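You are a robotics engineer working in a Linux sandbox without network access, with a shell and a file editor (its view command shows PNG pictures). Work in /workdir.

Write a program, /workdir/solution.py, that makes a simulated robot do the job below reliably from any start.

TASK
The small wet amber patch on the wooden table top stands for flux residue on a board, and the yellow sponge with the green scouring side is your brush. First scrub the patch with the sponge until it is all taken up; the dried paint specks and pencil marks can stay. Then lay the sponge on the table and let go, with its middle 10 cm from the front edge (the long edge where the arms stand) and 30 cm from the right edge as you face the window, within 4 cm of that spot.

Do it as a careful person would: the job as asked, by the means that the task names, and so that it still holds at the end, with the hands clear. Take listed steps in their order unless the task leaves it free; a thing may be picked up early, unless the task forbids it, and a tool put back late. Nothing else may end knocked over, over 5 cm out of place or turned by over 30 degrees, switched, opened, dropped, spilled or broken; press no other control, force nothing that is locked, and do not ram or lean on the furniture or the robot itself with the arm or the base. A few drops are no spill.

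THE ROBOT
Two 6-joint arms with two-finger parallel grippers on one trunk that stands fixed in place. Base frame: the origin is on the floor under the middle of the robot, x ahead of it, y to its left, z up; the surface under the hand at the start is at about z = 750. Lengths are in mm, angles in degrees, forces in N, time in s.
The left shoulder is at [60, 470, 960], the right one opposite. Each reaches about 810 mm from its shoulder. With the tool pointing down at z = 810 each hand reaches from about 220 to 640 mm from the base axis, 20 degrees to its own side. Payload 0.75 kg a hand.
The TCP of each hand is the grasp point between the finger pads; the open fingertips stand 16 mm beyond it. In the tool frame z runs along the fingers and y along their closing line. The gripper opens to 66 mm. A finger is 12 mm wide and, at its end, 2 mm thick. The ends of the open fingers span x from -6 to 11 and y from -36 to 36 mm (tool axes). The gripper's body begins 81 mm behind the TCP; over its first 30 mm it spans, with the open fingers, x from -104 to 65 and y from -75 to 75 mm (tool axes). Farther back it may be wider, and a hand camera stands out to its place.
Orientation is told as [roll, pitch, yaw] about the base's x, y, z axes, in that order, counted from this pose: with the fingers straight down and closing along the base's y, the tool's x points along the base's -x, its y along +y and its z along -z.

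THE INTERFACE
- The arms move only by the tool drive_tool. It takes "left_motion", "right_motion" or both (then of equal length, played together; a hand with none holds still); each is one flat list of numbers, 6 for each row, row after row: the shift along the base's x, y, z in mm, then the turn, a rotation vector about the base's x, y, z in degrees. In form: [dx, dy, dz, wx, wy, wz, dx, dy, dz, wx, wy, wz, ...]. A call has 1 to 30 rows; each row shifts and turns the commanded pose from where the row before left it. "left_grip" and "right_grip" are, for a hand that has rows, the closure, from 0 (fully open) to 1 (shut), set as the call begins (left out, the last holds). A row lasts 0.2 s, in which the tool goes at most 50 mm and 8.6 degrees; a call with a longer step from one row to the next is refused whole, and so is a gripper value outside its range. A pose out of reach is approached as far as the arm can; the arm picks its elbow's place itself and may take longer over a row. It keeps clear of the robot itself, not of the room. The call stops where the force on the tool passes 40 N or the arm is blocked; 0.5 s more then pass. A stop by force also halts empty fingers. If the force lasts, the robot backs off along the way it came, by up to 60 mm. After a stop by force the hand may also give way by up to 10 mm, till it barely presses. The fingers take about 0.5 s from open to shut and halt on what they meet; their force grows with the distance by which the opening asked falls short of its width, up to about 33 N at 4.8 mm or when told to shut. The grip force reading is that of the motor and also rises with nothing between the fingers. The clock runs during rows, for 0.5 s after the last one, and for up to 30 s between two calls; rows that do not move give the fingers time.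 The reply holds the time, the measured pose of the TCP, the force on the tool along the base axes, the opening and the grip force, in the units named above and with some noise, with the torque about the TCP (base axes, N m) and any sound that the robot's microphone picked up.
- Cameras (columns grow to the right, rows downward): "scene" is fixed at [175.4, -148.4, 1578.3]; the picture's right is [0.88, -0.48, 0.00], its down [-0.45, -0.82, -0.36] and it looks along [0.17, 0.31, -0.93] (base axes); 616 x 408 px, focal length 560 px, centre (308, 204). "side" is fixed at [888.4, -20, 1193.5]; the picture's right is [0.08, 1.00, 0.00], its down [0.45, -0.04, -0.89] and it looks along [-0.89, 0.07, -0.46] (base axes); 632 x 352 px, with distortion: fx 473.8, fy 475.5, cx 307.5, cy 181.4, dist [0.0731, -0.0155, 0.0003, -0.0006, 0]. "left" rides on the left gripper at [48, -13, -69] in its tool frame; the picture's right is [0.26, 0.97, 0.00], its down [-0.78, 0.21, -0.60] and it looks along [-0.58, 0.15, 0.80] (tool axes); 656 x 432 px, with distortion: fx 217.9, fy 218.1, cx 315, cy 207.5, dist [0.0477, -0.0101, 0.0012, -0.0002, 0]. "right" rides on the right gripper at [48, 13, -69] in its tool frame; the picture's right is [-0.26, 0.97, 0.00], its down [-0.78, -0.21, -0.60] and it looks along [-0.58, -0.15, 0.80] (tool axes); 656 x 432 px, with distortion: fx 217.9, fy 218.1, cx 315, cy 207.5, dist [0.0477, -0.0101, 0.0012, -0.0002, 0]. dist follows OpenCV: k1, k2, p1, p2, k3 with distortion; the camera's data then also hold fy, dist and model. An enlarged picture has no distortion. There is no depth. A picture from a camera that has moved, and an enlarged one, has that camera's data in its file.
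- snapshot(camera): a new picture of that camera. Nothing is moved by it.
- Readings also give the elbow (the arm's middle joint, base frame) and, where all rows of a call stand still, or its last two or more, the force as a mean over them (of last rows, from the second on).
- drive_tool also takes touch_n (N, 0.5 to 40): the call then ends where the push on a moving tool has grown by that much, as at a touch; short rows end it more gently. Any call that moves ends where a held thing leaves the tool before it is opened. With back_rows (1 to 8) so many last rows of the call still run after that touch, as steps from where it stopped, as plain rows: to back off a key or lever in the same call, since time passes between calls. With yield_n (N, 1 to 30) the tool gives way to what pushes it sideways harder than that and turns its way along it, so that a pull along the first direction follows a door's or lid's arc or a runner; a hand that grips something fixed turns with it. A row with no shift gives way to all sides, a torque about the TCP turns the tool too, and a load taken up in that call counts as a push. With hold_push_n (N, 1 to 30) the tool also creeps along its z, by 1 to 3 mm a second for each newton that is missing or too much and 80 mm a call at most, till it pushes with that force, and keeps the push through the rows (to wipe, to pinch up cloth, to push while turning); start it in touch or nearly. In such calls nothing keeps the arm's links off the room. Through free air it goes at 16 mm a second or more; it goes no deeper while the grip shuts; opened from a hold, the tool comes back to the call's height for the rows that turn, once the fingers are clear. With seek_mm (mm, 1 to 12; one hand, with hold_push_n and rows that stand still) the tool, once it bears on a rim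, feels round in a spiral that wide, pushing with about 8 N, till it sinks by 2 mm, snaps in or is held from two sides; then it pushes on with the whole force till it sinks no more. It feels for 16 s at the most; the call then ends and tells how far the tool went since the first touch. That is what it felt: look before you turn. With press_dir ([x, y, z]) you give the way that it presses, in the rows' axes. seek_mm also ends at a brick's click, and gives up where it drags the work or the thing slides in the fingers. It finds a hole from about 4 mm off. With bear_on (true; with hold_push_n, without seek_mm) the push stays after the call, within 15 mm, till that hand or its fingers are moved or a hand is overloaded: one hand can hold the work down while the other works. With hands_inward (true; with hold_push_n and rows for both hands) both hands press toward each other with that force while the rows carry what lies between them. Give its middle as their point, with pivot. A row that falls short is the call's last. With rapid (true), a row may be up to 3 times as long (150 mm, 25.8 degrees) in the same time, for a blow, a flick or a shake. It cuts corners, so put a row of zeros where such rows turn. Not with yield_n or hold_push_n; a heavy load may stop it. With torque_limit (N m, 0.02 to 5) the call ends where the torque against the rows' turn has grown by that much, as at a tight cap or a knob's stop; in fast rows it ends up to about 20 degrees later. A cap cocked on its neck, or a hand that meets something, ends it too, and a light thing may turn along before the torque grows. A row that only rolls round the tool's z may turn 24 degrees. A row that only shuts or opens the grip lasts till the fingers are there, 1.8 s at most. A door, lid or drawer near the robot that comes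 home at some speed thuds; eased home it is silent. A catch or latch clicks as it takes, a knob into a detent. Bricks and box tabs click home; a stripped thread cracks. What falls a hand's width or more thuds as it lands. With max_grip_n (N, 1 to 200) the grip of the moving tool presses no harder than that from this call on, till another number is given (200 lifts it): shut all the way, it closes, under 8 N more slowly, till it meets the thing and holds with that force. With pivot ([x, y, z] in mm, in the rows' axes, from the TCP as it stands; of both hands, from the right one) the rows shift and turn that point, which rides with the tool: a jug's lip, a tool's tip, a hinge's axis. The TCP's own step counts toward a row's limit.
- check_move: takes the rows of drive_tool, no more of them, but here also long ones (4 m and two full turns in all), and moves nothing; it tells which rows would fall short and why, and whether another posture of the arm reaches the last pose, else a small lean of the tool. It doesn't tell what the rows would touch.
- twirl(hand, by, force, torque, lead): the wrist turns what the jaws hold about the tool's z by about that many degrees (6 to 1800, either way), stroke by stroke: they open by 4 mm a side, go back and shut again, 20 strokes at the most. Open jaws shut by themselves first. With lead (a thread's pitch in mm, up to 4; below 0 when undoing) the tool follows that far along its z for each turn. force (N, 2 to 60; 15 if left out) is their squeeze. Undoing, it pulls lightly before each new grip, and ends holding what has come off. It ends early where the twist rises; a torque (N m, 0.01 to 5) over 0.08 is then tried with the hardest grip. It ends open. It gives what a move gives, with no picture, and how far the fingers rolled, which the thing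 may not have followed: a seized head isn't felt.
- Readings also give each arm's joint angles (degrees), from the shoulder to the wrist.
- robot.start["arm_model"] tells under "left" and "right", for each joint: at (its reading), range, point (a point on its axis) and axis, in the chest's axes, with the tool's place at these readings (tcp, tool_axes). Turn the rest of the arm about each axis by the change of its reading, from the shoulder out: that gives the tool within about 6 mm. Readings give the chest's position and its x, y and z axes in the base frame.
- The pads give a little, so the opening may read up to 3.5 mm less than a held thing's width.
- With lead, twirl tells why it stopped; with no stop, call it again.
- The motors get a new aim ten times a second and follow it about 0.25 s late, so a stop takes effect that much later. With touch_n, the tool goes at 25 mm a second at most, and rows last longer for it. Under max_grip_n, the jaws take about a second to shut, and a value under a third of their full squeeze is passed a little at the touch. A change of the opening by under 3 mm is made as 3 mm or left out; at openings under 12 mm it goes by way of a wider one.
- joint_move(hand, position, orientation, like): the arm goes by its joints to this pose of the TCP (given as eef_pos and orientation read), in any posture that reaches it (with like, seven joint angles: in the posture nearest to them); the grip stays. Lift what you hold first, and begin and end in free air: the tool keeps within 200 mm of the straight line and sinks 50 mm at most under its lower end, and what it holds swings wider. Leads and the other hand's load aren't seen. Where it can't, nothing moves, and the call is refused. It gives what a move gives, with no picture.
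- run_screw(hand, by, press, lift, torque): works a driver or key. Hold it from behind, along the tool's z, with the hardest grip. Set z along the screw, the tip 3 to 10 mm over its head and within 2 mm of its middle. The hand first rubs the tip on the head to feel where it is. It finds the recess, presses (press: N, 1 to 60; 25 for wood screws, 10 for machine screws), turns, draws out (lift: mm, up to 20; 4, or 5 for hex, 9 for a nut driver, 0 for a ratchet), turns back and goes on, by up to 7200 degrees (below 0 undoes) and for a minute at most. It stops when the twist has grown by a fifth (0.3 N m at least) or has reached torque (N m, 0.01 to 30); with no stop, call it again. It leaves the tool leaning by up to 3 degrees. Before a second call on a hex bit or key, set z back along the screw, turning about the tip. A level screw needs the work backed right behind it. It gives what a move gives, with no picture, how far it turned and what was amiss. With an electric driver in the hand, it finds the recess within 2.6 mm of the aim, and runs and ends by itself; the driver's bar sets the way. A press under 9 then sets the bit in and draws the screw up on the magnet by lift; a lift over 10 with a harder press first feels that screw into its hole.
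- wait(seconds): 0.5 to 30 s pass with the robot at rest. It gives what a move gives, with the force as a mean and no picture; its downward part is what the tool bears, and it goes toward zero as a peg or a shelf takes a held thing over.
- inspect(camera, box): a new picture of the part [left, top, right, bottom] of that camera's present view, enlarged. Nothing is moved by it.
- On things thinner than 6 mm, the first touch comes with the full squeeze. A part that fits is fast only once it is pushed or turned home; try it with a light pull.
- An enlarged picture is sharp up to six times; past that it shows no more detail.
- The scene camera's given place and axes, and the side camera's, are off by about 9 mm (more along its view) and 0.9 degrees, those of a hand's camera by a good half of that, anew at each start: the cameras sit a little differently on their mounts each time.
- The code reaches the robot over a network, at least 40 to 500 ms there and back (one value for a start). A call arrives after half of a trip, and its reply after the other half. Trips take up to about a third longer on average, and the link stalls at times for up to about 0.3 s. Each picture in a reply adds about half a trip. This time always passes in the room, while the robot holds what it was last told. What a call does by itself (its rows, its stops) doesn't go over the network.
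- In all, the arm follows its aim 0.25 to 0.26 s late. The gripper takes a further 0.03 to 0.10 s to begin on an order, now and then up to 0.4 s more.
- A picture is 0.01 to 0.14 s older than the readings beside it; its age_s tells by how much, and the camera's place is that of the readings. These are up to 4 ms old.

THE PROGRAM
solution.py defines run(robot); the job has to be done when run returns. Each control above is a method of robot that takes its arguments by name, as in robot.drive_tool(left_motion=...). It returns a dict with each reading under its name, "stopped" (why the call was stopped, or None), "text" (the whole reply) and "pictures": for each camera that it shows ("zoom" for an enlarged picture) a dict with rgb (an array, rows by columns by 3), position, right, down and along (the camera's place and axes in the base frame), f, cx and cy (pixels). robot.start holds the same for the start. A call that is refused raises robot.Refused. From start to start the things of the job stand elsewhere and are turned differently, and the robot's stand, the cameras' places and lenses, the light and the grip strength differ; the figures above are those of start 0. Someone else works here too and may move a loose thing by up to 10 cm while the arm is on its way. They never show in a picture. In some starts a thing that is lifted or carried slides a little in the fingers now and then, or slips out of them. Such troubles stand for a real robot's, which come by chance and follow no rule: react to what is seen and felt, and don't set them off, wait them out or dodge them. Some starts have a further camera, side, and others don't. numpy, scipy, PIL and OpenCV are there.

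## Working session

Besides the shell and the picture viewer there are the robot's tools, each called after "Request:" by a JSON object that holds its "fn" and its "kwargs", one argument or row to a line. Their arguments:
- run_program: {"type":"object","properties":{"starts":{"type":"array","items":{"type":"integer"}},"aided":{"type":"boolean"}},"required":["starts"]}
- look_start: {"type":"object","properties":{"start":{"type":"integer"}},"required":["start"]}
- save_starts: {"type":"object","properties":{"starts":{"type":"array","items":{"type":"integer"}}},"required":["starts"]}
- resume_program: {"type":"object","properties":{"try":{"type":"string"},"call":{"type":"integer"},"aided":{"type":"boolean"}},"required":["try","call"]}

Start 0 reads:
clock: 0.0
left_eef_pos: [374.0, 185.7, 993.3]
left_orientation: [0.5, 0.6, -0.1]
left_ft_force: [0.2, 0.5, -0.2]
left_moment: [0.04, -0.01, -0.01]
left_gripper_width: 66.0
left_grip_force: 0.0
left_joint angles: [42.1, 13.8, 0.0, 84.7, 0.1, 82.3, 41.9]
left_elbow: [155.8, 382.8, 1237.0]
right_eef_pos: [326.6, -136.5, 1032.1]
right_orientation: [-0.5, 0.3, 0.1]
right_ft_force: [0.0, 0.2, -0.7]
right_moment: [-0.02, -0.01, -0.02]
right_gripper_width: 66.0
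right_grip_force: 0.1
right_joint angles: [51.4, 13.8, 0.0, 77.3, -0.1, 89.6, 51.3]
right_elbow: [141.1, -368.9, 1237.0]
chest position: [0.1, 0.0, 960.0]
chest axes: [[1.0, -0.0002, 0.0], [0.0002, 1.0, 0.0], [0.0, 0.0, 1.0]]
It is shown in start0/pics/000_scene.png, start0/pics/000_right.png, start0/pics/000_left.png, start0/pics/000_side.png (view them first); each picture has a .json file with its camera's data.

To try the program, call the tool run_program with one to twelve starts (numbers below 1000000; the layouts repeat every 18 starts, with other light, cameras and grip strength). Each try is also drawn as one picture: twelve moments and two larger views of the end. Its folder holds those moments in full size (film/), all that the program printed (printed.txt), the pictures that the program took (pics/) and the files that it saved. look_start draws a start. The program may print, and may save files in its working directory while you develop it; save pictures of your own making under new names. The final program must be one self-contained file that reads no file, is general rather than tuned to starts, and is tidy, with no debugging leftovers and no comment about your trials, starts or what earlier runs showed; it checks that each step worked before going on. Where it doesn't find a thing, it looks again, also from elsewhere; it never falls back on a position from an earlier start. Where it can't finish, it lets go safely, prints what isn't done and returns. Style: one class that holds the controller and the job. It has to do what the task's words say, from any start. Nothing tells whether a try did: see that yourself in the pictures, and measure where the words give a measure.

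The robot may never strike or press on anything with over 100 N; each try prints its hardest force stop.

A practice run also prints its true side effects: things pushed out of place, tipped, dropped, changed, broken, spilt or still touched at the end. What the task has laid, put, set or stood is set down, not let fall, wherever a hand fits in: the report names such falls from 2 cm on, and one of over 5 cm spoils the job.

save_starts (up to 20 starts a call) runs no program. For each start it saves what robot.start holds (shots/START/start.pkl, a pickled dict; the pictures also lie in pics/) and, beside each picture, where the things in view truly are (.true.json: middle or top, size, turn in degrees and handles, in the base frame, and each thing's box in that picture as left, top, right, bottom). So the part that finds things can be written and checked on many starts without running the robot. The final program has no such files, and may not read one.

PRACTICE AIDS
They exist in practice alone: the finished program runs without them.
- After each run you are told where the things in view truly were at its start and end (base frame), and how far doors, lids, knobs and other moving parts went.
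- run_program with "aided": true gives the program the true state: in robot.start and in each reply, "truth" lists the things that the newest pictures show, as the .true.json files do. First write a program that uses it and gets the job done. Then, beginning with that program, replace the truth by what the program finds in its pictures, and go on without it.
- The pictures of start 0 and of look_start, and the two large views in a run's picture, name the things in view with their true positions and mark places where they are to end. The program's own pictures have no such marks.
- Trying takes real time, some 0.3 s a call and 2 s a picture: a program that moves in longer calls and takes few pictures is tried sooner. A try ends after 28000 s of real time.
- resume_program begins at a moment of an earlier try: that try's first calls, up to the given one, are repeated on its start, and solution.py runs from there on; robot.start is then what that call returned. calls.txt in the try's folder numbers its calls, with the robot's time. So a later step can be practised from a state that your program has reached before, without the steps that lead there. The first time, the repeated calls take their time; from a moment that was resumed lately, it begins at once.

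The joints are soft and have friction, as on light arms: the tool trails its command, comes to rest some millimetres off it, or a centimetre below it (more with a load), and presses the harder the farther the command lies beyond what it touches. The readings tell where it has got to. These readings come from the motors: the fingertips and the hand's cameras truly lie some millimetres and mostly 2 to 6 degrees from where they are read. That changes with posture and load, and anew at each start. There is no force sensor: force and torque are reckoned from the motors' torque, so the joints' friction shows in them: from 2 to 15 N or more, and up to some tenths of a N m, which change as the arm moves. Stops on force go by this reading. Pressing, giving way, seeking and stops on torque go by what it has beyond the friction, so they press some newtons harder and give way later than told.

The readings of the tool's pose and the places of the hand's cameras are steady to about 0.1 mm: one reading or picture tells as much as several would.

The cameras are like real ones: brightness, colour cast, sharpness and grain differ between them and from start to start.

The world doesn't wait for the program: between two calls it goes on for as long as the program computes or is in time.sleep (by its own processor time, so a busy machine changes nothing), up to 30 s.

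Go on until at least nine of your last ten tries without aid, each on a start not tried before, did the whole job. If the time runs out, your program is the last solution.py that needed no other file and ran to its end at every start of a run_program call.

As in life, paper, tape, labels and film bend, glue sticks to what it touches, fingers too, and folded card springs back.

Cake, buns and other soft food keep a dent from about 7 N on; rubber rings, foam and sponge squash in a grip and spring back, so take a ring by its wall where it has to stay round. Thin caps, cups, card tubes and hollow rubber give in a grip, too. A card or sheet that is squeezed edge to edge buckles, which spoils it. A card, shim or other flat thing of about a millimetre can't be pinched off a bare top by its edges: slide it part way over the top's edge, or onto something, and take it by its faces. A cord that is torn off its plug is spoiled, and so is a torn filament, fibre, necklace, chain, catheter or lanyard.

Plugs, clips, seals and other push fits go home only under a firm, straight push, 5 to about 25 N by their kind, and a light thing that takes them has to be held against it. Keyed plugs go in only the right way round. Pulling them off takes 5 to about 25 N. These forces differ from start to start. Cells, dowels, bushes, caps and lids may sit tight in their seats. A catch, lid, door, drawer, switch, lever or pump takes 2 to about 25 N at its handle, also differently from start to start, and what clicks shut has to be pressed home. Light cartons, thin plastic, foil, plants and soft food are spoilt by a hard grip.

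```bash
cd /workdir; ls -laR . | head -50; cat start0/pics/*.json; nproc; python3 -c "import cv2, scipy, numpy; print(cv2.__version__, scipy.__version__, numpy.__version__)"
```

```text
.:
total 16
drwxr-xr-x  4 agent agent 4096 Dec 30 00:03 .
drwxr-xr-x 22 root  root  4096 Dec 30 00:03 ..
drwxr-xr-x  2 agent agent 4096 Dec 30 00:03 pics
drwxr-xr-x  3 agent agent 4096 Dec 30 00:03 start0

./pics:
total 8
drwxr-xr-x 2 agent agent 4096 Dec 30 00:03 .
drwxr-xr-x 4 agent agent 4096 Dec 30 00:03 ..

./start0:
total 12
drwxr-xr-x 3 agent agent 4096 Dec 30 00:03 .
drwxr-xr-x 4 agent agent 4096 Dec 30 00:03 ..
drwxr-xr-x 2 agent agent 4096 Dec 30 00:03 pics

./start0/pics:
total 1284
drwxr-xr-x 2 agent agent   4096 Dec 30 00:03 .
drwxr-xr-x 3 agent agent   4096 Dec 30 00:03 ..
-rw-r--r-- 1 agent agent    274 Jan  1  1970 000_left.json
-rw-r--r-- 1 agent agent 329033 Jan  1  1970 000_left.png
-rw-r--r-- 1 agent agent    278 Jan  1  1970 000_right.json
-rw-r--r-- 1 agent agent 302815 Jan  1  1970 000_right.png
-rw-r--r-- 1 agent agent    196 Jan  1  1970 000_scene.json
-rw-r--r-- 1 agent agent 335292 Jan  1  1970 000_scene.png
-rw-r--r-- 1 agent agent    274 Jan  1  1970 000_side.json
-rw-r--r-- 1 agent agent 316516 Jan  1  1970 000_side.png
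{"position": [327.3, 172.1, 1063.2], "right": [-0.2551, 0.9668, 0.0104], "down": [0.7815, 0.1999, 0.591], "along": [0.5694, 0.1589, -0.8065], "f": 217.9, "cx": 315.0, "cy": 207.5, "fy": 218.1, "dist": [0.0477, -0.0101, 0.0012, -0.0002, 0], "model": "radial", "age_s": 0.085}{"position": [279.0, -122.9, 1101.4], "right": [0.2539, 0.9672, -0.0093], "down": [0.7786, -0.1986, 0.5953], "along": [0.5739, -0.1584, -0.8035], "f": 217.9, "cx": 315.0, "cy": 207.5, "fy": 218.1, "dist": [0.0477, -0.0101, 0.0012, -0.0002, 0], "model": "radial", "age_s": 0.095}{"position": [175.4, -148.4, 1578.3], "right": [0.8755, -0.4832, 0.0], "down": [-0.4509, -0.817, -0.3596], "along": [0.1738, 0.3148, -0.9331], "f": 560.5, "cx": 308.0, "cy": 204.0, "age_s": 0.095}{"position": [888.4, -20.0, 1193.5], "right": [0.0783, 0.9969, 0.0], "down": [0.4547, -0.0357, -0.8899], "along": [-0.8872, 0.0697, -0.4561], "f": 473.8, "cx": 307.5, "cy": 181.4, "fy": 475.5, "dist": [0.0731, -0.0155, 0.0003, -0.0006, 0], "model": "radial", "age_s": 0.085}2
4.12.0 1.16.1 2.3.5
```

View /workdir/start0/pics/000_scene.png

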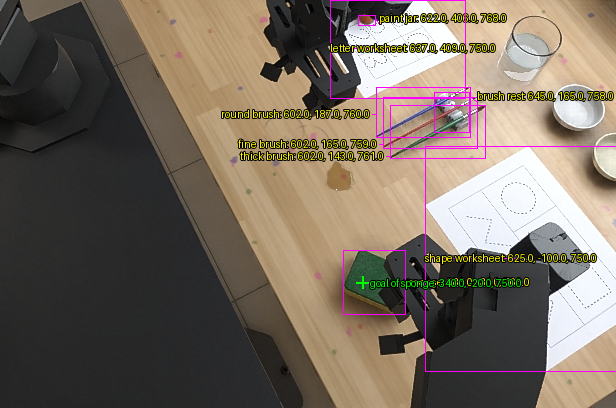

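View /workdir/start0/pics/000_right.png

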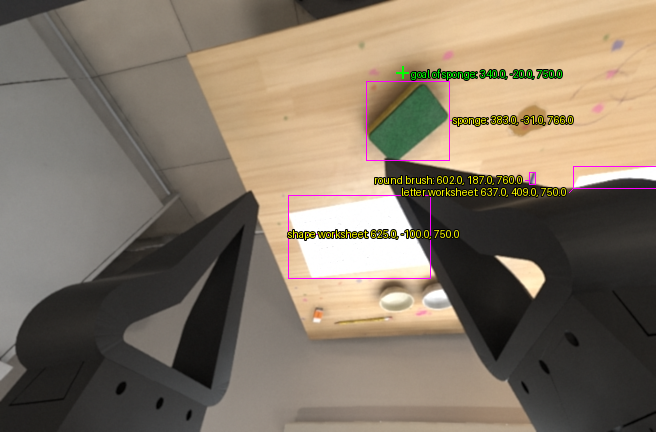

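View /workdir/start0/pics/000_left.png

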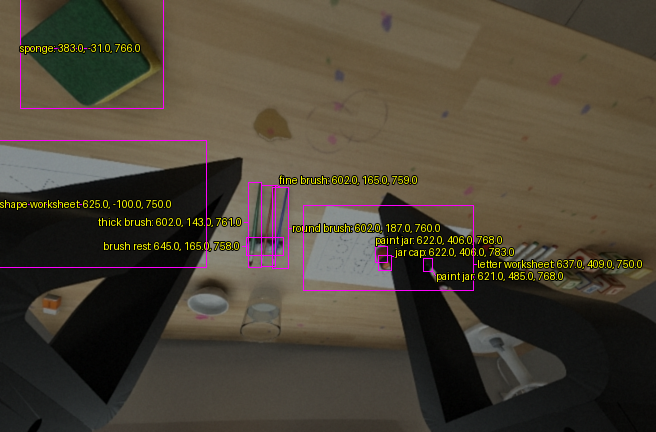

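View /workdir/start0/pics/000_side.png

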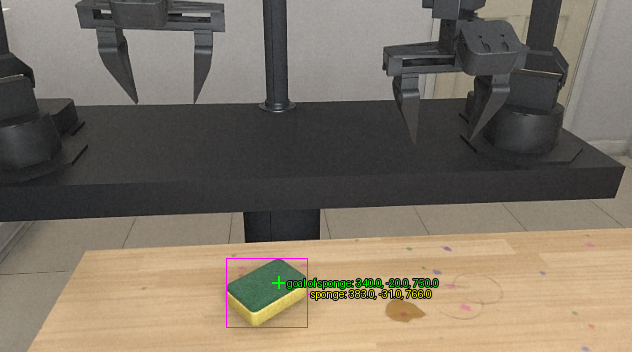

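Request:
{"fn": "save_starts", "kwargs": {
  "starts": [0,1,2,3,4,5,6,7,8,9,10,11,12,13,14,15,16,17]
}}

```text
shots/0: start.pkl, pics/000_scene.true.json, pics/000_right.true.json, pics/000_left.true.json, pics/000_side.true.json
shots/1: start.pkl, pics/000_scene.true.json, pics/000_right.true.json, pics/000_left.true.json, pics/000_side.true.json
shots/2: start.pkl, pics/000_scene.true.json, pics/000_right.true.json, pics/000_left.true.json, pics/000_side.true.json
shots/3: start.pkl, pics/000_scene.true.json, pics/000_right.true.json, pics/000_left.true.json, pics/000_side.true.json
shots/4: start.pkl, pics/000_scene.true.json, pics/000_right.true.json, pics/000_left.true.json, pics/000_side.true.json
shots/5: start.pkl, pics/000_scene.true.json, pics/000_right.true.json, pics/000_left.true.json, pics/000_side.true.json
shots/6: start.pkl, pics/000_scene.true.json, pics/000_right.true.json, pics/000_left.true.json, pics/000_side.true.json
shots/7: start.pkl, pics/000_scene.true.json, pics/000_right.true.json, pics/000_left.true.json, pics/000_side.true.json
shots/8: start.pkl, pics/000_scene.true.json, pics/000_right.true.json, pics/000_left.true.json, pics/000_side.true.json
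shots/9: start.pkl, 
shots/10: start.pkl, pics/000_scene.true.json, pics/000_right.true.json, pics/000_left.true.json, pics/000_side.true.json
shots/11: start.pkl, pics/000_scene.true.json, pics/000_right.true.json, pics/000_left.true.json, pics/000_side.true.json
shots/12: start.pkl, pics/000_scene.true.json, pics/000_right.true.json, pics/000_left.true.json, pics/000_side.true.json
shots/13: start.pkl, pics/000_scene.true.json, pics/000_right.true.json, pics/000_left.true.json, pics/000_side.true.json
shots/14: start.pkl, pics/000_scene.true.json, pics/000_right.true.json, pics/000_left.true.json, pics/000_side.true.json
shots/15: start.pkl, pics/000_scene.true.json, pics/000_right.true.json, pics/000_left.true.json, pics/000_side.true.json
shots/16: start.pkl, pics/000_scene.true.json, pics/000_right.true.json, pics/000_left.true.json, pics/000_side.true.json
shots/17: start.pkl, pics/000_scene.true.json, pics/000_right.true.json, pics/000_left.true.json, pics/000_side.true.json
```

```bash
cd /workdir; ls shots/0 shots/0/pics shots/9 shots/9/pics; cat shots/0/pics/000_scene.true.json; echo; cat shots/0/pics/000_right.true.json; python3 -c "
import pickle
d=pickle.load(open('shots/0/start.pkl','rb'))
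for k,v in d.items():
    if k=='pictures':
        for c,p in v.items(): print(c,{a:(b if a!='rgb' else b.shape) for a,b in p.items()})
    else: print(k,':',v)
"
```

```text
shots/0:
pics
start.pkl

shots/0/pics:
000_left.json
000_left.png
000_left.true.json
000_right.json
000_right.png
000_right.true.json
000_scene.json
000_scene.png
000_scene.true.json
000_side.json
000_side.png
000_side.true.json

shots/9:
pics
start.pkl

shots/9/pics:
000_left.json
000_left.png
000_right.json
000_right.png
000_scene.json
000_scene.png
000_side.json
000_side.png
{"time_s": 0.0, "things": [{"name": "sponge", "centre": [383.0, -31.0, 766.0], "corners": [[434.0, -48.0, 767.0], [379.0, 23.0, 753.0], [332.0, -14.0, 767.0], [387.0, -85.0, 779.0]], "top_z": 782.0, "box": [343, 250, 405, 314]}, {"name": "painting table", "top": [650.0, 400.0, 750.0], "size": [1380.0, 760.0], "yaw": -90.0}, {"name": "fine brush", "centre": [602.0, 165.0, 759.0], "size": [185.0, 5.0, 5.0], "yaw": 0.0, "tilt": 5, "foot_top_z": [749.0, 769.0], "box": [383, 97, 477, 148]}, {"name": "round brush", "centre": [602.0, 187.0, 760.0], "size": [185.0, 6.0, 6.0], "yaw": 0.0, "tilt": 5, "foot_top_z": [748.0, 771.0], "box": [376, 87, 470, 137]}, {"name": "thick brush", "centre": [602.0, 143.0, 761.0], "size": [185.0, 8.0, 8.0], "yaw": 0.0, "tilt": 6, "foot_top_z": [747.0, 774.0], "box": [390, 105, 485, 158]}, {"name": "brush rest", "centre": [645.0, 165.0, 758.0], "size": [66.0, 24.0, 16.0], "yaw": -90.0, "tilt": 0, "foot_top_z": [750.0, 766.0], "box": [434, 92, 469, 132]}, {"name": "jar cap", "centre": [622.0, 406.0, 783.0], "size": [32.0, 32.0, 12.0], "yaw": 147.0, "tilt": 0, "foot_top_z": [777.0, 789.0]}, {"name": "paint jar", "centre": [622.0, 406.0, 768.0], "size": [32.0, 32.0, 36.0], "yaw": 147.0, "tilt": 0, "foot_top_z":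 [750.0, 786.0], "box": [358, 15, 375, 25]}, {"name": "shape worksheet", "centre": [625.0, -100.0, 750.0], "corners": [[735.0, -245.0, 750.0], [725.0, 52.0, 750.0], [515.0, 45.0, 750.0], [525.0, -252.0, 750.0]], "top_z": 750.0, "own_corners": [[515.0, 45.0, 750.0], [525.0, -252.0, 750.0], [735.0, -245.0, 750.0], [725.0, 52.0, 750.0]], "lies_open": 1.0, "box": [425, 146, 616, 371]}, {"name": "letter worksheet", "centre": [637.0, 409.0, 750.0], "corners": [[742.0, 260.0, 750.0], [742.0, 557.0, 750.0], [532.0, 557.0, 750.0], [532.0, 260.0, 750.0]], "top_z": 750.0, "own_corners": [[532.0, 557.0, 750.0], [532.0, 260.0, 750.0], [742.0, 260.0, 750.0], [742.0, 557.0, 750.0]], "lies_open": 1.0, "box": [330, 0, 465, 98]}, {"name": "paint jar", "centre": [621.0, 485.0, 768.0], "size": [32.0, 32.0, 36.0], "yaw": -90.0, "tilt": 0, "foot_top_z": [750.0, 786.0]}]}
{"time_s": 0.0, "things": [{"name": "sponge", "centre": [383.0, -31.0, 766.0], "corners": [[434.0, -48.0, 767.0], [379.0, 23.0, 753.0], [332.0, -14.0, 767.0], [387.0, -85.0, 779.0]], "top_z": 782.0, "box": [366, 81, 449, 160]}, {"name": "painting table", "top": [650.0, 400.0, 750.0], "size": [1380.0, 760.0], "yaw": -90.0}, {"name": "fine brush", "centre": [602.0, 165.0, 759.0], "size": [185.0, 5.0, 5.0], "yaw": 0.0, "tilt": 5, "foot_top_z": [749.0, 769.0]}, {"name": "round brush", "centre": [602.0, 187.0, 760.0], "size": [185.0, 6.0, 6.0], "yaw": 0.0, "tilt": 5, "foot_top_z": [748.0, 771.0], "box": [529, 172, 535, 184]}, {"name": "thick brush", "centre": [602.0, 143.0, 761.0], "size": [185.0, 8.0, 8.0], "yaw": 0.0, "tilt": 6, "foot_top_z": [747.0, 774.0]}, {"name": "brush rest", "centre": [645.0, 165.0, 758.0], "size": [66.0, 24.0, 16.0], "yaw": -90.0, "tilt": 0, "foot_top_z": [750.0, 766.0]}, {"name": "jar cap", "centre": [622.0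, 406.0, 783.0], "size": [32.0, 32.0, 12.0], "yaw": 147.0, "tilt": 0, "foot_top_z": [777.0, 789.0]}, {"name": "paint jar", "centre": [622.0, 406.0, 768.0], "size": [32.0, 32.0, 36.0], "yaw": 147.0, "tilt": 0, "foot_top_z": [750.0, 786.0]}, {"name": "shape worksheet", "centre": [625.0, -100.0, 750.0], "corners": [[735.0, -245.0, 750.0], [725.0, 52.0, 750.0], [515.0, 45.0, 750.0], [525.0, -252.0, 750.0]], "top_z": 750.0, "own_corners": [[515.0, 45.0, 750.0], [525.0, -252.0, 750.0], [735.0, -245.0, 750.0], [725.0, 52.0, 750.0]], "lies_open": 1.0, "box": [288, 195, 430, 278]}, {"name": "letter worksheet", "centre": [637.0, 409.0, 750.0], "corners": [[742.0, 260.0, 750.0], [742.0, 557.0, 750.0], [532.0, 557.0, 750.0], [532.0, 260.0, 750.0]], "top_z": 750.0, "own_corners": [[532.0, 557.0, 750.0], [532.0, 260.0, 750.0], [742.0, 260.0, 750.0], [742.0, 557.0, 750.0]], "lies_open": 1.0, "box": [573, 166, 662, 188]}, {"name": "paint jar", "centre": [621.0, 485.0, 768.0], "size": [32.0, 32.0, 36.0], "yaw": -90.0, "tilt": 0, "foot_top_z": [750.0, 786.0]}]}stopped : None
text : clock: 0.0
left_eef_pos: [374.0, 185.7, 993.3]
left_orientation: [0.5, 0.6, -0.1]
left_ft_force: [0.2, 0.5, -0.2]
left_moment: [0.04, -0.01, -0.01]
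left_gripper_width: 66.0
left_grip_force: 0.0
left_joint angles: [42.1, 13.8, 0.0, 84.7, 0.1, 82.3, 41.9]
left_elbow: [155.8, 382.8, 1237.0]
right_eef_pos: [326.6, -136.5, 1032.1]
right_orientation: [-0.5, 0.3, 0.1]
right_ft_force: [0.0, 0.2, -0.7]
right_moment: [-0.02, -0.01, -0.02]
right_gripper_width: 66.0
right_grip_force: 0.1
right_joint angles: [51.4, 13.8, 0.0, 77.3, -0.1, 89.6, 51.3]
right_elbow: [141.1, -368.9, 1237.0]
chest position: [0.1, 0.0, 960.0]
chest axes: [[1.0, -0.0002, 0.0], [0.0002, 1.0, 0.0], [0.0, 0.0, 1.0]]
clock : 0.0
left_eef_pos : [374.0, 185.7, 993.3]
left_orientation : [0.5, 0.6, -0.1]
left_ft_force : [0.2, 0.5, -0.2]
left_moment : [0.04, -0.01, -0.01]
left_gripper_width : 66.0
left_grip_force : 0.0
left_joint angles : [42.1, 13.8, 0.0, 84.7, 0.1, 82.3, 41.9]
left_elbow : [155.8, 382.8, 1237.0]
right_eef_pos : [326.6, -136.5, 1032.1]
right_orientation : [-0.5, 0.3, 0.1]
right_ft_force : [0.0, 0.2, -0.7]
right_moment : [-0.02, -0.01, -0.02]
right_gripper_width : 66.0
right_grip_force : 0.1
right_joint angles : [51.4, 13.8, 0.0, 77.3, -0.1, 89.6, 51.3]
right_elbow : [141.1, -368.9, 1237.0]
chest position : [0.1, 0.0, 960.0]
chest axes : [[1.0, -0.0002, 0.0], [0.0002, 1.0, 0.0], [0.0, 0.0, 1.0]]
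scene {'position': array([ 175.4, -148.4, 1578.3]), 'right': array([ 0.8755, -0.4832,  0.    ]), 'down': array([-0.4509, -0.817 , -0.3596]), 'along': array([ 0.1738,  0.3148, -0.9331]), 'f': 560.5, 'cx': 308.0, 'cy': 204.0, 'age_s': 0.095, 'rgb': (408, 616, 3)}
right {'position': array([ 279. , -122.9, 1101.4]), 'right': array([ 0.2539,  0.9672, -0.0093]), 'down': array([ 0.7786, -0.1986,  0.5953]), 'along': array([ 0.5739, -0.1584, -0.8035]), 'f': 217.9, 'cx': 315.0, 'cy': 207.5, 'fy': 218.1, 'dist': array([ 0.0477, -0.0101,  0.0012, -0.0002,  0.    ]), 'model': 'radial', 'age_s': 0.095, 'rgb': (432, 656, 3)}
left {'position': array([ 327.3,  172.1, 1063.2]), 'right': array([-0.2551,  0.9668,  0.0104]), 'down': array([0.7815, 0.1999, 0.591 ]), 'along': array([ 0.5694,  0.1589, -0.8065]), 'f': 217.9, 'cx': 315.0, 'cy': 207.5, 'fy': 218.1, 'dist': array([ 0.0477, -0.0101,  0.0012, -0.0002,  0.    ]), 'model': 'radial', 'age_s': 0.085, 'rgb': (432, 656, 3)}
side {'position': array([ 888.4,  -20. , 1193.5]), 'right': array([0.0783, 0.9969, 0.    ]), 'down': array([ 0.4547, -0.0357, -0.8899]), 'along': array([-0.8872,  0.0697, -0.4561]), 'f': 473.8, 'cx': 307.5, 'cy': 181.4, 'fy': 475.5, 'dist': array([ 0.0731, -0.0155,  0.0003, -0.0006,  0.    ]), 'model': 'radial', 'age_s': 0.085, 'rgb': (352, 632, 3)}
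arm_model : {'left': {'at': [42.1, 13.8, 0.0, 84.67, 0.08, 82.29, 41.94], 'range': [[-175.0, 175.0], [-104.0, 70.0], [0.0, 0.0], [2.0, 178.0], [-175.0, 175.0], [-105.0, 126.0], [-175.0, 175.0]], 'point': [[60.0, 470.0, -48.0], [60.0, 470.0, 0.0], [60.0, 470.0, 0.0], [156.0, 383.2, 277.1], [302.8, 250.6, 247.7], [376.2, 184.3, 232.9], [375.1, 185.1, 128.2]], 'axis': [[0.0, 0.0, -1.0], [0.6704, 0.742, 0.0], [0.0, 0.0, 0.0], [0.6704, 0.742, 0.0], [-0.7339, 0.6631, 0.1473], [0.6702, 0.7421, -0.0014], [0.0109, -0.0079, 0.9999]], 'slides': [False, False, False, False, False, False, False], 'tcp': [374.1, 185.9, 33.2], 'tool_axes': [[-0.9999, 0.0016, 0.0101], [0.0017, 1.0, 0.0079], [-0.0101, 0.0079, -0.9999]]}, 'right': {'at': [51.4, 13.76, 0.0, 77.25, -0.08, 89.6, 51.28], 'range': [[-175.0, 175.0], [-104.0, 70.0], [0.0, 0.0], [2.0, 178.0], [-175.0, 175.0], [-105.0, 126.0], [-175.0, 175.0]], 'point': [[60.0, -470.0, -48.1], [60.0, -470.0, 0.0], [60.0, -470.0, 0.0], [140.6, -369.0, 277.2], [265.3, -212.7, 273.7], [327.7, -134.6, 271.9], [327.1, -135.6, 167.2]], 'axis': [[0.0, 0.0, 1.0], [-0.7816, 0.6238, 0.0], [0.0, 0.0, 0.0], [-0.7816, 0.6238, 0.0], [0.6237, 0.7814, -0.0176], [-0.7816, 0.6238, -0.0014], [-0.0055, -0.0091, -0.9999]], 'slides': [False, False, False, False, False, False, False], 'tcp': [326.7, -136.4, 72.2], 'tool_axes': [[-1.0, -0.0014, 0.0047], [-0.0015, 1.0, -0.0091], [-0.0047, -0.0091, -0.9999]]}}
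```

```bash
cd /workdir; mkdir -p v; cat > mont.py <<'E'
import pickle,json,cv2,numpy as np,os,sys
def load(s): return pickle.load(open(f'shots/{s}/start.pkl','rb'))
if __name__=='__main__':
    for s in range(18):
        d=load(s); p=d['pictures']
        f=f'shots/{s}/pics/000_scene.true.json'
        print(s,list(p),d['left_eef_pos'],d['right_eef_pos'],p['scene']['position'],p['scene']['along'],p['scene']['f'],p['scene']['rgb'].shape,d['chest position'])
        if os.path.exists(f):
            t={}
            for c in p:
                for x in json.load(open(f'shots/{s}/pics/000_{c}.true.json'))['things']: t[x['name']]=x
            for n in ['sponge','painting table']:
                if n in t: print('    ',{k:v for k,v in t[n].items() if k!='box'})
            print('    ',[(n,x.get('centre')) for n,x in t.items() if n not in('sponge','painting table')])
    for k in range(3):
        ims=[]
        for s in range(6*k,6*k+6):
            im=cv2.resize(load(s)['pictures']['scene']['rgb'],(616,408))[:,:,::-1].copy()
            cv2.putText(im,str(s),(10,30),0,1,(0,0,255),2); ims.append(im)
        cv2.imwrite(f'v/scene{k}.png',np.vstack([np.hstack(ims[:3]),np.hstack(ims[3:])]))
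E
python3 mont.py
```

```text
0 ['scene', 'right', 'left', 'side'] [374.0, 185.7, 993.3] [326.6, -136.5, 1032.1] [ 175.4 -148.4 1578.3] [ 0.1738  0.3148 -0.9331] 560.5 (408, 616, 3) [0.1, 0.0, 960.0]
     {'name': 'sponge', 'centre': [383.0, -31.0, 766.0], 'corners': [[434.0, -48.0, 767.0], [379.0, 23.0, 753.0], [332.0, -14.0, 767.0], [387.0, -85.0, 779.0]], 'top_z': 782.0}
     {'name': 'painting table', 'top': [650.0, 400.0, 750.0], 'size': [1380.0, 760.0], 'yaw': -90.0}
     [('fine brush', [602.0, 165.0, 759.0]), ('round brush', [602.0, 187.0, 760.0]), ('thick brush', [602.0, 143.0, 761.0]), ('brush rest', [645.0, 165.0, 758.0]), ('jar cap', [622.0, 406.0, 783.0]), ('paint jar', [621.0, 485.0, 768.0]), ('shape worksheet', [625.0, -100.0, 750.0]), ('letter worksheet', [637.0, 409.0, 750.0])]
1 ['scene', 'right', 'left', 'side'] [382.5, 169.3, 982.8] [386.3, -160.0, 977.8] [  63.6  103.8 1587. ] [ 0.3279 -0.1303 -0.9357] 560.5 (408, 616, 3) [-0.0, -0.1, 960.0]
     {'name': 'sponge', 'centre': [365.0, -96.0, 766.0], 'corners': [[412.0, -122.0, 753.0], [371.0, -43.0, 753.0], [318.0, -70.0, 753.0], [359.0, -150.0, 767.0]], 'top_z': 782.0}
     {'name': 'painting table', 'top': [650.0, 400.0, 750.0], 'size': [1380.0, 760.0], 'yaw': -90.0}
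     [('fine brush', [602.0, 165.0, 759.0]), ('round brush', [602.0, 187.0, 760.0]), ('thick brush', [602.0, 143.0, 761.0]), ('shape worksheet', [625.0, -100.0, 750.0]), ('brush rest', [645.0, 165.0, 758.0]), ('jar cap', [622.0, 406.0, 783.0]), ('paint jar', [587.0, 484.0, 768.0]), ('letter worksheet', [637.0, 409.0, 750.0])]
2 ['scene', 'right', 'left', 'side'] [382.3, 169.2, 993.3] [373.0, -189.4, 986.3] [ 198.8 -114.  1583.3] [ 0.1598  0.1743 -0.9716] 560.5 (408, 616, 3) [0.1, -0.1, 960.0]
     {'name': 'sponge', 'centre': [349.0, -73.0, 766.0], 'corners': [[403.0, -74.0, 767.0], [370.0, -23.0, 753.0], [295.0, -73.0, 753.0], [328.0, -123.0, 753.0]], 'top_z': 782.0}
     {'name': 'painting table', 'top': [650.0, 350.0, 750.0], 'size': [1380.0, 760.0], 'yaw': -90.0}
     [('round brush', [602.0, 137.0, 760.0]), ('fine brush', [602.0, 115.0, 759.0]), ('thick brush', [601.0, 93.0, 761.0]), ('jar cap', [622.0, 356.0, 783.0]), ('shape worksheet', [625.0, -150.0, 750.0]), ('brush rest', [645.0, 115.0, 758.0]), ('paint jar', [654.0, 435.0, 768.0]), ('letter worksheet', [637.0, 359.0, 750.0])]
3 ['scene', 'right', 'left', 'side'] [341.3, 96.7, 1034.8] [330.1, -128.4, 1000.1] [  91.4   98.7 1591.1] [ 0.3034 -0.186  -0.9345] 560.5 (408, 616, 3) [0.1, 0.0, 960.1]
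     {'name': 'sponge', 'centre': [426.0, -70.0, 766.0], 'corners': [[479.0, -77.0, 753.0], [411.0, -18.0, 753.0], [372.0, -64.0, 753.0], [440.0, -122.0, 767.0]], 'top_z': 782.0}
     {'name': 'painting table', 'top': [650.0, 350.0, 750.0], 'size': [1380.0, 760.0], 'yaw': -90.0}
     [('fine brush', [602.0, 115.0, 759.0]), ('round brush', [602.0, 137.0, 760.0]), ('thick brush', [601.0, 93.0, 761.0]), ('shape worksheet', [625.0, -150.0, 750.0]), ('brush rest', [645.0, 115.0, 758.0]), ('jar cap', [569.0, 374.0, 783.0]), ('paint jar', [569.0, 374.0, 768.0])]
4 ['scene', 'right', 'left', 'side'] [338.3, 104.3, 1036.3] [412.5, -247.3, 987.3] [ 340.   -48.9 1609.7] [-0.0891  0.0562 -0.9944] 537.4 (408, 616, 3) [0.1, -0.1, 960.1]
     {'name': 'sponge', 'centre': [409.0, -106.0, 766.0], 'corners': [[462.0, -115.0, 767.0], [397.0, -54.0, 779.0], [356.0, -97.0, 753.0], [421.0, -158.0, 753.0]], 'top_z': 782.0}
     {'name': 'painting table', 'top': [650.0, 350.0, 750.0], 'size': [1380.0, 760.0], 'yaw': -90.0}
     [('shape worksheet', [625.0, -150.0, 750.0]), ('fine brush', [601.0, 115.0, 759.0]), ('round brush', [601.0, 137.0, 760.0]), ('thick brush', [601.0, 93.0, 761.0]), ('brush rest', [645.0, 115.0, 758.0]), ('paint jar', [569.0, 374.0, 768.0])]
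5 ['scene', 'right', 'left', 'side'] [321.9, 147.4, 1033.0] [334.3, -116.5, 1017.4] [  80.7 -118.9 1631.6] [ 0.2156  0.1807 -0.9596] 560.5 (408, 616, 3) [-0.0, 0.0, 960.0]
     {'name': 'sponge', 'centre': [353.0, -151.0, 766.0], 'corners': [[403.0, -132.0, 767.0], [316.0, -112.0, 779.0], [303.0, -170.0, 753.0], [390.0, -190.0, 753.0]], 'top_z': 782.0}
     [('shape worksheet', [575.0, -100.0, 750.0]), ('fine brush', [551.0, 165.0, 759.0]), ('thick brush', [551.0, 143.0, 761.0]), ('round brush', [551.0, 187.0, 760.0]), ('brush rest', [595.0, 165.0, 758.0]), ('paint jar', [519.0, 424.0, 768.0])]
6 ['scene', 'right', 'left', 'side'] [351.8, 40.2, 1026.3] [427.9, -337.6, 1023.7] [ -77.8 -111.5 1619. ] [ 0.4209  0.0246 -0.9068] 560.5 (408, 616, 3) [-0.0, -0.3, 959.9]
     {'name': 'sponge', 'centre': [265.0, -157.0, 766.0], 'corners': [[315.0, -136.0, 779.0], [264.0, -103.0, 753.0], [215.0, -178.0, 753.0], [266.0, -211.0, 753.0]], 'top_z': 782.0}
     {'name': 'painting table', 'top': [600.0, 300.0, 750.0], 'size': [1380.0, 760.0], 'yaw': -90.0}
     [('shape worksheet', [575.0, -200.0, 750.0]), ('fine brush', [551.0, 65.0, 759.0]), ('thick brush', [551.0, 43.0, 761.0]), ('round brush', [551.0, 87.0, 760.0]), ('brush rest', [595.0, 65.0, 758.0]), ('jar cap', [572.0, 306.0, 783.0]), ('paint jar', [572.0, 306.0, 768.0])]
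7 ['scene', 'right', 'left', 'side'] [431.4, 349.0, 1054.4] [351.1, -41.9, 996.3] [  99.3  225.2 1679.8] [ 0.1005 -0.2822 -0.9541] 560.5 (408, 616, 3) [-0.1, 0.1, 960.3]
     {'name': 'sponge', 'centre': [230.0, 21.0, 766.0], 'corners': [[266.0, 62.0, 753.0], [206.0, 69.0, 767.0], [194.0, -20.0, 779.0], [254.0, -27.0, 767.0]], 'top_z': 782.0}
     {'name': 'painting table', 'top': [550.0, 400.0, 750.0], 'size': [1380.0, 760.0], 'yaw': -90.0}
     [('jar cap', [522.0, 406.0, 783.0]), ('paint jar', [589.0, 487.0, 768.0]), ('shape worksheet', [525.0, -100.0, 750.0]), ('letter worksheet', [537.0, 409.0, 750.0]), ('thick brush', [501.0, 143.0, 761.0]), ('round brush', [501.0, 187.0, 760.0]), ('fine brush', [501.0, 165.0, 759.0]), ('brush rest', [545.0, 165.0, 758.0])]
8 ['scene', 'right', 'left', 'side'] [362.1, 209.2, 1037.6] [404.7, -104.8, 957.8] [ 156.5   36.6 1599.4] [ 0.1182 -0.0476 -0.9918] 560.5 (408, 616, 3) [-0.0, -0.0, 960.2]
     {'name': 'sponge', 'centre': [284.0, -4.0, 766.0], 'corners': [[333.0, 19.0, 779.0], [281.0, 50.0, 753.0], [235.0, -27.0, 753.0], [287.0, -58.0, 767.0]], 'top_z': 782.0}
     {'name': 'painting table', 'top': [600.0, 400.0, 750.0], 'size': [1380.0, 760.0], 'yaw': -90.0}
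     [('shape worksheet', [575.0, -100.0, 750.0]), ('round brush', [551.0, 187.0, 760.0]), ('fine brush', [551.0, 165.0, 759.0]), ('thick brush', [551.0, 143.0, 761.0]), ('brush rest', [595.0, 165.0, 758.0]), ('jar cap', [572.0, 406.0, 783.0]), ('paint jar', [572.0, 406.0, 768.0]), ('letter worksheet', [587.0, 409.0, 750.0]), ('mixing dish', [775.0, -40.0, 765.0])]
9 ['scene', 'right', 'left', 'side'] [439.7, 219.8, 954.2] [383.6, -166.0, 988.2] [  56.6  134.1 1583.7] [ 0.3406 -0.2123 -0.9159] 560.5 (408, 616, 3) [0.1, -0.0, 959.9]
10 ['scene', 'right', 'left', 'side'] [285.7, 48.5, 1059.6] [367.7, -259.9, 975.1] [ 655.9  149.3 1924.5] [-0.3289 -0.1983 -0.9233] 560.5 (408, 616, 3) [-0.1, 0.1, 959.8]
     {'name': 'sponge', 'centre': [410.0, -230.0, 766.0], 'corners': [[459.0, -207.0, 753.0], [408.0, -176.0, 767.0], [361.0, -253.0, 779.0], [412.0, -284.0, 767.0]], 'top_z': 782.0}
     {'name': 'painting table', 'top': [650.0, 300.0, 750.0], 'size': [1380.0, 760.0], 'yaw': -90.0}
     [('shape worksheet', [625.0, -200.0, 750.0]), ('fine brush', [601.0, 65.0, 759.0]), ('round brush', [601.0, 87.0, 760.0]), ('thick brush', [601.0, 43.0, 761.0])]
11 ['scene', 'right', 'left', 'side'] [278.3, 81.8, 1061.7] [363.0, -206.4, 1000.6] [  50.8   77.5 1579.6] [ 0.2951 -0.1551 -0.9428] 560.5 (408, 616, 3) [-0.0, -0.1, 960.0]
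     {'name': 'sponge', 'centre': [330.0, -100.0, 766.0], 'corners': [[377.0, -74.0, 779.0], [325.0, -46.0, 753.0], [283.0, -126.0, 753.0], [336.0, -154.0, 767.0]], 'top_z': 782.0}
     {'name': 'painting table', 'top': [600.0, 350.0, 750.0], 'size': [1380.0, 760.0], 'yaw': -90.0}
     [('shape worksheet', [575.0, -150.0, 750.0]), ('fine brush', [552.0, 115.0, 759.0]), ('thick brush', [551.0, 93.0, 761.0]), ('round brush', [552.0, 137.0, 760.0]), ('brush rest', [595.0, 115.0, 758.0])]
12 ['scene', 'right', 'left', 'side'] [410.9, 74.6, 952.7] [355.1, -274.2, 1063.7] [ -86.1  102.5 1939.1] [ 0.3427 -0.1507 -0.9273] 560.5 (408, 616, 3) [0.1, -0.1, 960.1]
     {'name': 'sponge', 'centre': [385.0, -200.0, 766.0], 'corners': [[439.0, -203.0, 767.0], [368.0, -149.0, 779.0], [331.0, -197.0, 767.0], [402.0, -251.0, 753.0]], 'top_z': 782.0}
     {'name': 'painting table', 'top': [600.0, 300.0, 750.0], 'size': [1380.0, 760.0], 'yaw': -90.0}
     [('fine brush', [551.0, 65.0, 759.0]), ('round brush', [551.0, 87.0, 760.0]), ('thick brush', [551.0, 43.0, 761.0]), ('brush rest', [595.0, 65.0, 758.0]), ('jar cap', [572.0, 306.0, 783.0]), ('paint jar', [603.0, 386.0, 768.0]), ('letter worksheet', [587.0, 309.0, 750.0]), ('rinsing glass', [750.0, 85.0, 796.0]), ('shape worksheet', [575.0, -200.0, 750.0])]
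13 ['scene', 'right', 'left', 'side'] [346.1, 72.9, 966.4] [353.8, -273.2, 1011.1] [  79.  -103.1 1573.3] [ 0.3091  0.0374 -0.9503] 560.5 (408, 616, 3) [-0.1, -0.1, 960.1]
     {'name': 'sponge', 'centre': [399.0, -119.0, 766.0], 'corners': [[449.0, -99.0, 753.0], [399.0, -65.0, 767.0], [349.0, -139.0, 779.0], [399.0, -173.0, 753.0]], 'top_z': 782.0}
     {'name': 'painting table', 'top': [650.0, 300.0, 750.0], 'size': [1380.0, 760.0], 'yaw': -90.0}
     [('fine brush', [602.0, 65.0, 759.0]), ('round brush', [602.0, 87.0, 760.0]), ('thick brush', [601.0, 43.0, 761.0]), ('brush rest', [645.0, 65.0, 758.0]), ('jar cap', [622.0, 306.0, 783.0]), ('shape worksheet', [625.0, -200.0, 750.0]), ('paint jar', [622.0, 306.0, 768.0]), ('letter worksheet', [637.0, 309.0, 750.0])]
14 ['scene', 'right', 'left', 'side'] [389.8, 150.3, 956.1] [430.0, -205.5, 964.9] [ 140.8   79.2 1623.6] [ 0.1903 -0.1369 -0.9721] 516.4 (408, 616, 3) [0.1, -0.0, 959.9]
     {'name': 'sponge', 'centre': [404.0, -118.0, 766.0], 'corners': [[457.0, -129.0, 767.0], [435.0, -74.0, 753.0], [351.0, -107.0, 753.0], [373.0, -162.0, 753.0]], 'top_z': 782.0}
     {'name': 'painting table', 'top': [600.0, 350.0, 750.0], 'size': [1380.0, 760.0], 'yaw': -90.0}
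     [('fine brush', [551.0, 115.0, 759.0]), ('round brush', [551.0, 137.0, 760.0]), ('shape worksheet', [575.0, -150.0, 750.0]), ('thick brush', [551.0, 93.0, 761.0]), ('brush rest', [595.0, 115.0, 758.0]), ('jar cap', [572.0, 356.0, 783.0]), ('paint jar', [603.0, 436.0, 768.0]), ('letter worksheet', [587.0, 359.0, 750.0]), ('rinsing glass', [750.0, 135.0, 796.0])]
15 ['scene', 'right', 'left', 'side'] [441.8, 232.3, 969.4] [332.0, -122.9, 1031.9] [ -32.9  126.7 1573.4] [ 0.4071 -0.1015 -0.9077] 560.5 (408, 616, 3) [-0.1, -0.2, 960.1]
     {'name': 'sponge', 'centre': [318.0, -38.0, 766.0], 'corners': [[349.0, -82.0, 753.0], [347.0, 7.0, 753.0], [287.0, 6.0, 753.0], [289.0, -83.0, 767.0]], 'top_z': 782.0}
     {'name': 'painting table', 'top': [600.0, 350.0, 750.0], 'size': [1380.0, 760.0], 'yaw': -90.0}
     [('jar cap', [572.0, 356.0, 783.0]), ('paint jar', [639.0, 436.0, 768.0]), ('round brush', [552.0, 137.0, 760.0]), ('fine brush', [552.0, 115.0, 759.0]), ('thick brush', [551.0, 93.0, 761.0]), ('brush rest', [595.0, 115.0, 758.0]), ('letter worksheet', [587.0, 359.0, 750.0]), ('shape worksheet', [575.0, -150.0, 750.0])]
16 ['scene', 'right', 'left', 'side'] [320.0, 151.7, 1034.1] [338.0, -104.2, 985.5] [ 117.1   -7.5 1648.8] [ 0.0929  0.0406 -0.9948] 560.5 (408, 616, 3) [-0.1, 0.2, 959.9]
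     {'name': 'sponge', 'centre': [336.0, -112.0, 766.0], 'corners': [[389.0, -121.0, 779.0], [365.0, -67.0, 753.0], [283.0, -103.0, 753.0], [307.0, -157.0, 753.0]], 'top_z': 782.0}
     {'name': 'painting table', 'top': [550.0, 400.0, 750.0], 'size': [1380.0, 760.0], 'yaw': -90.0}
     [('shape worksheet', [525.0, -100.0, 750.0]), ('fine brush', [501.0, 165.0, 759.0]), ('thick brush', [501.0, 143.0, 761.0]), ('round brush', [501.0, 187.0, 760.0]), ('brush rest', [545.0, 165.0, 758.0]), ('jar cap', [522.0, 406.0, 783.0]), ('paint jar', [522.0, 406.0, 768.0]), ('letter worksheet', [537.0, 409.0, 750.0])]
17 ['scene', 'right', 'left', 'side'] [336.3, 110.4, 997.0] [427.4, -291.2, 985.7] [  38.   111.8 1611.4] [ 0.3175 -0.2231 -0.9216] 495.4 (408, 616, 3) [-0.0, -0.0, 960.2]
     {'name': 'sponge', 'centre': [351.0, -185.0, 766.0], 'corners': [[380.0, -230.0, 753.0], [382.0, -141.0, 753.0], [322.0, -140.0, 767.0], [320.0, -229.0, 779.0]], 'top_z': 782.0}
     {'name': 'painting table', 'top': [600.0, 350.0, 750.0], 'size': [1380.0, 760.0], 'yaw': -90.0}
     [('shape worksheet', [575.0, -150.0, 750.0]), ('fine brush', [552.0, 115.0, 759.0]), ('round brush', [552.0, 137.0, 760.0]), ('thick brush', [551.0, 93.0, 761.0]), ('brush rest', [595.0, 115.0, 758.0]), ('jar cap', [572.0, 356.0, 783.0]), ('paint jar', [572.0, 356.0, 768.0]), ('letter worksheet', [587.0, 359.0, 750.0])]
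```

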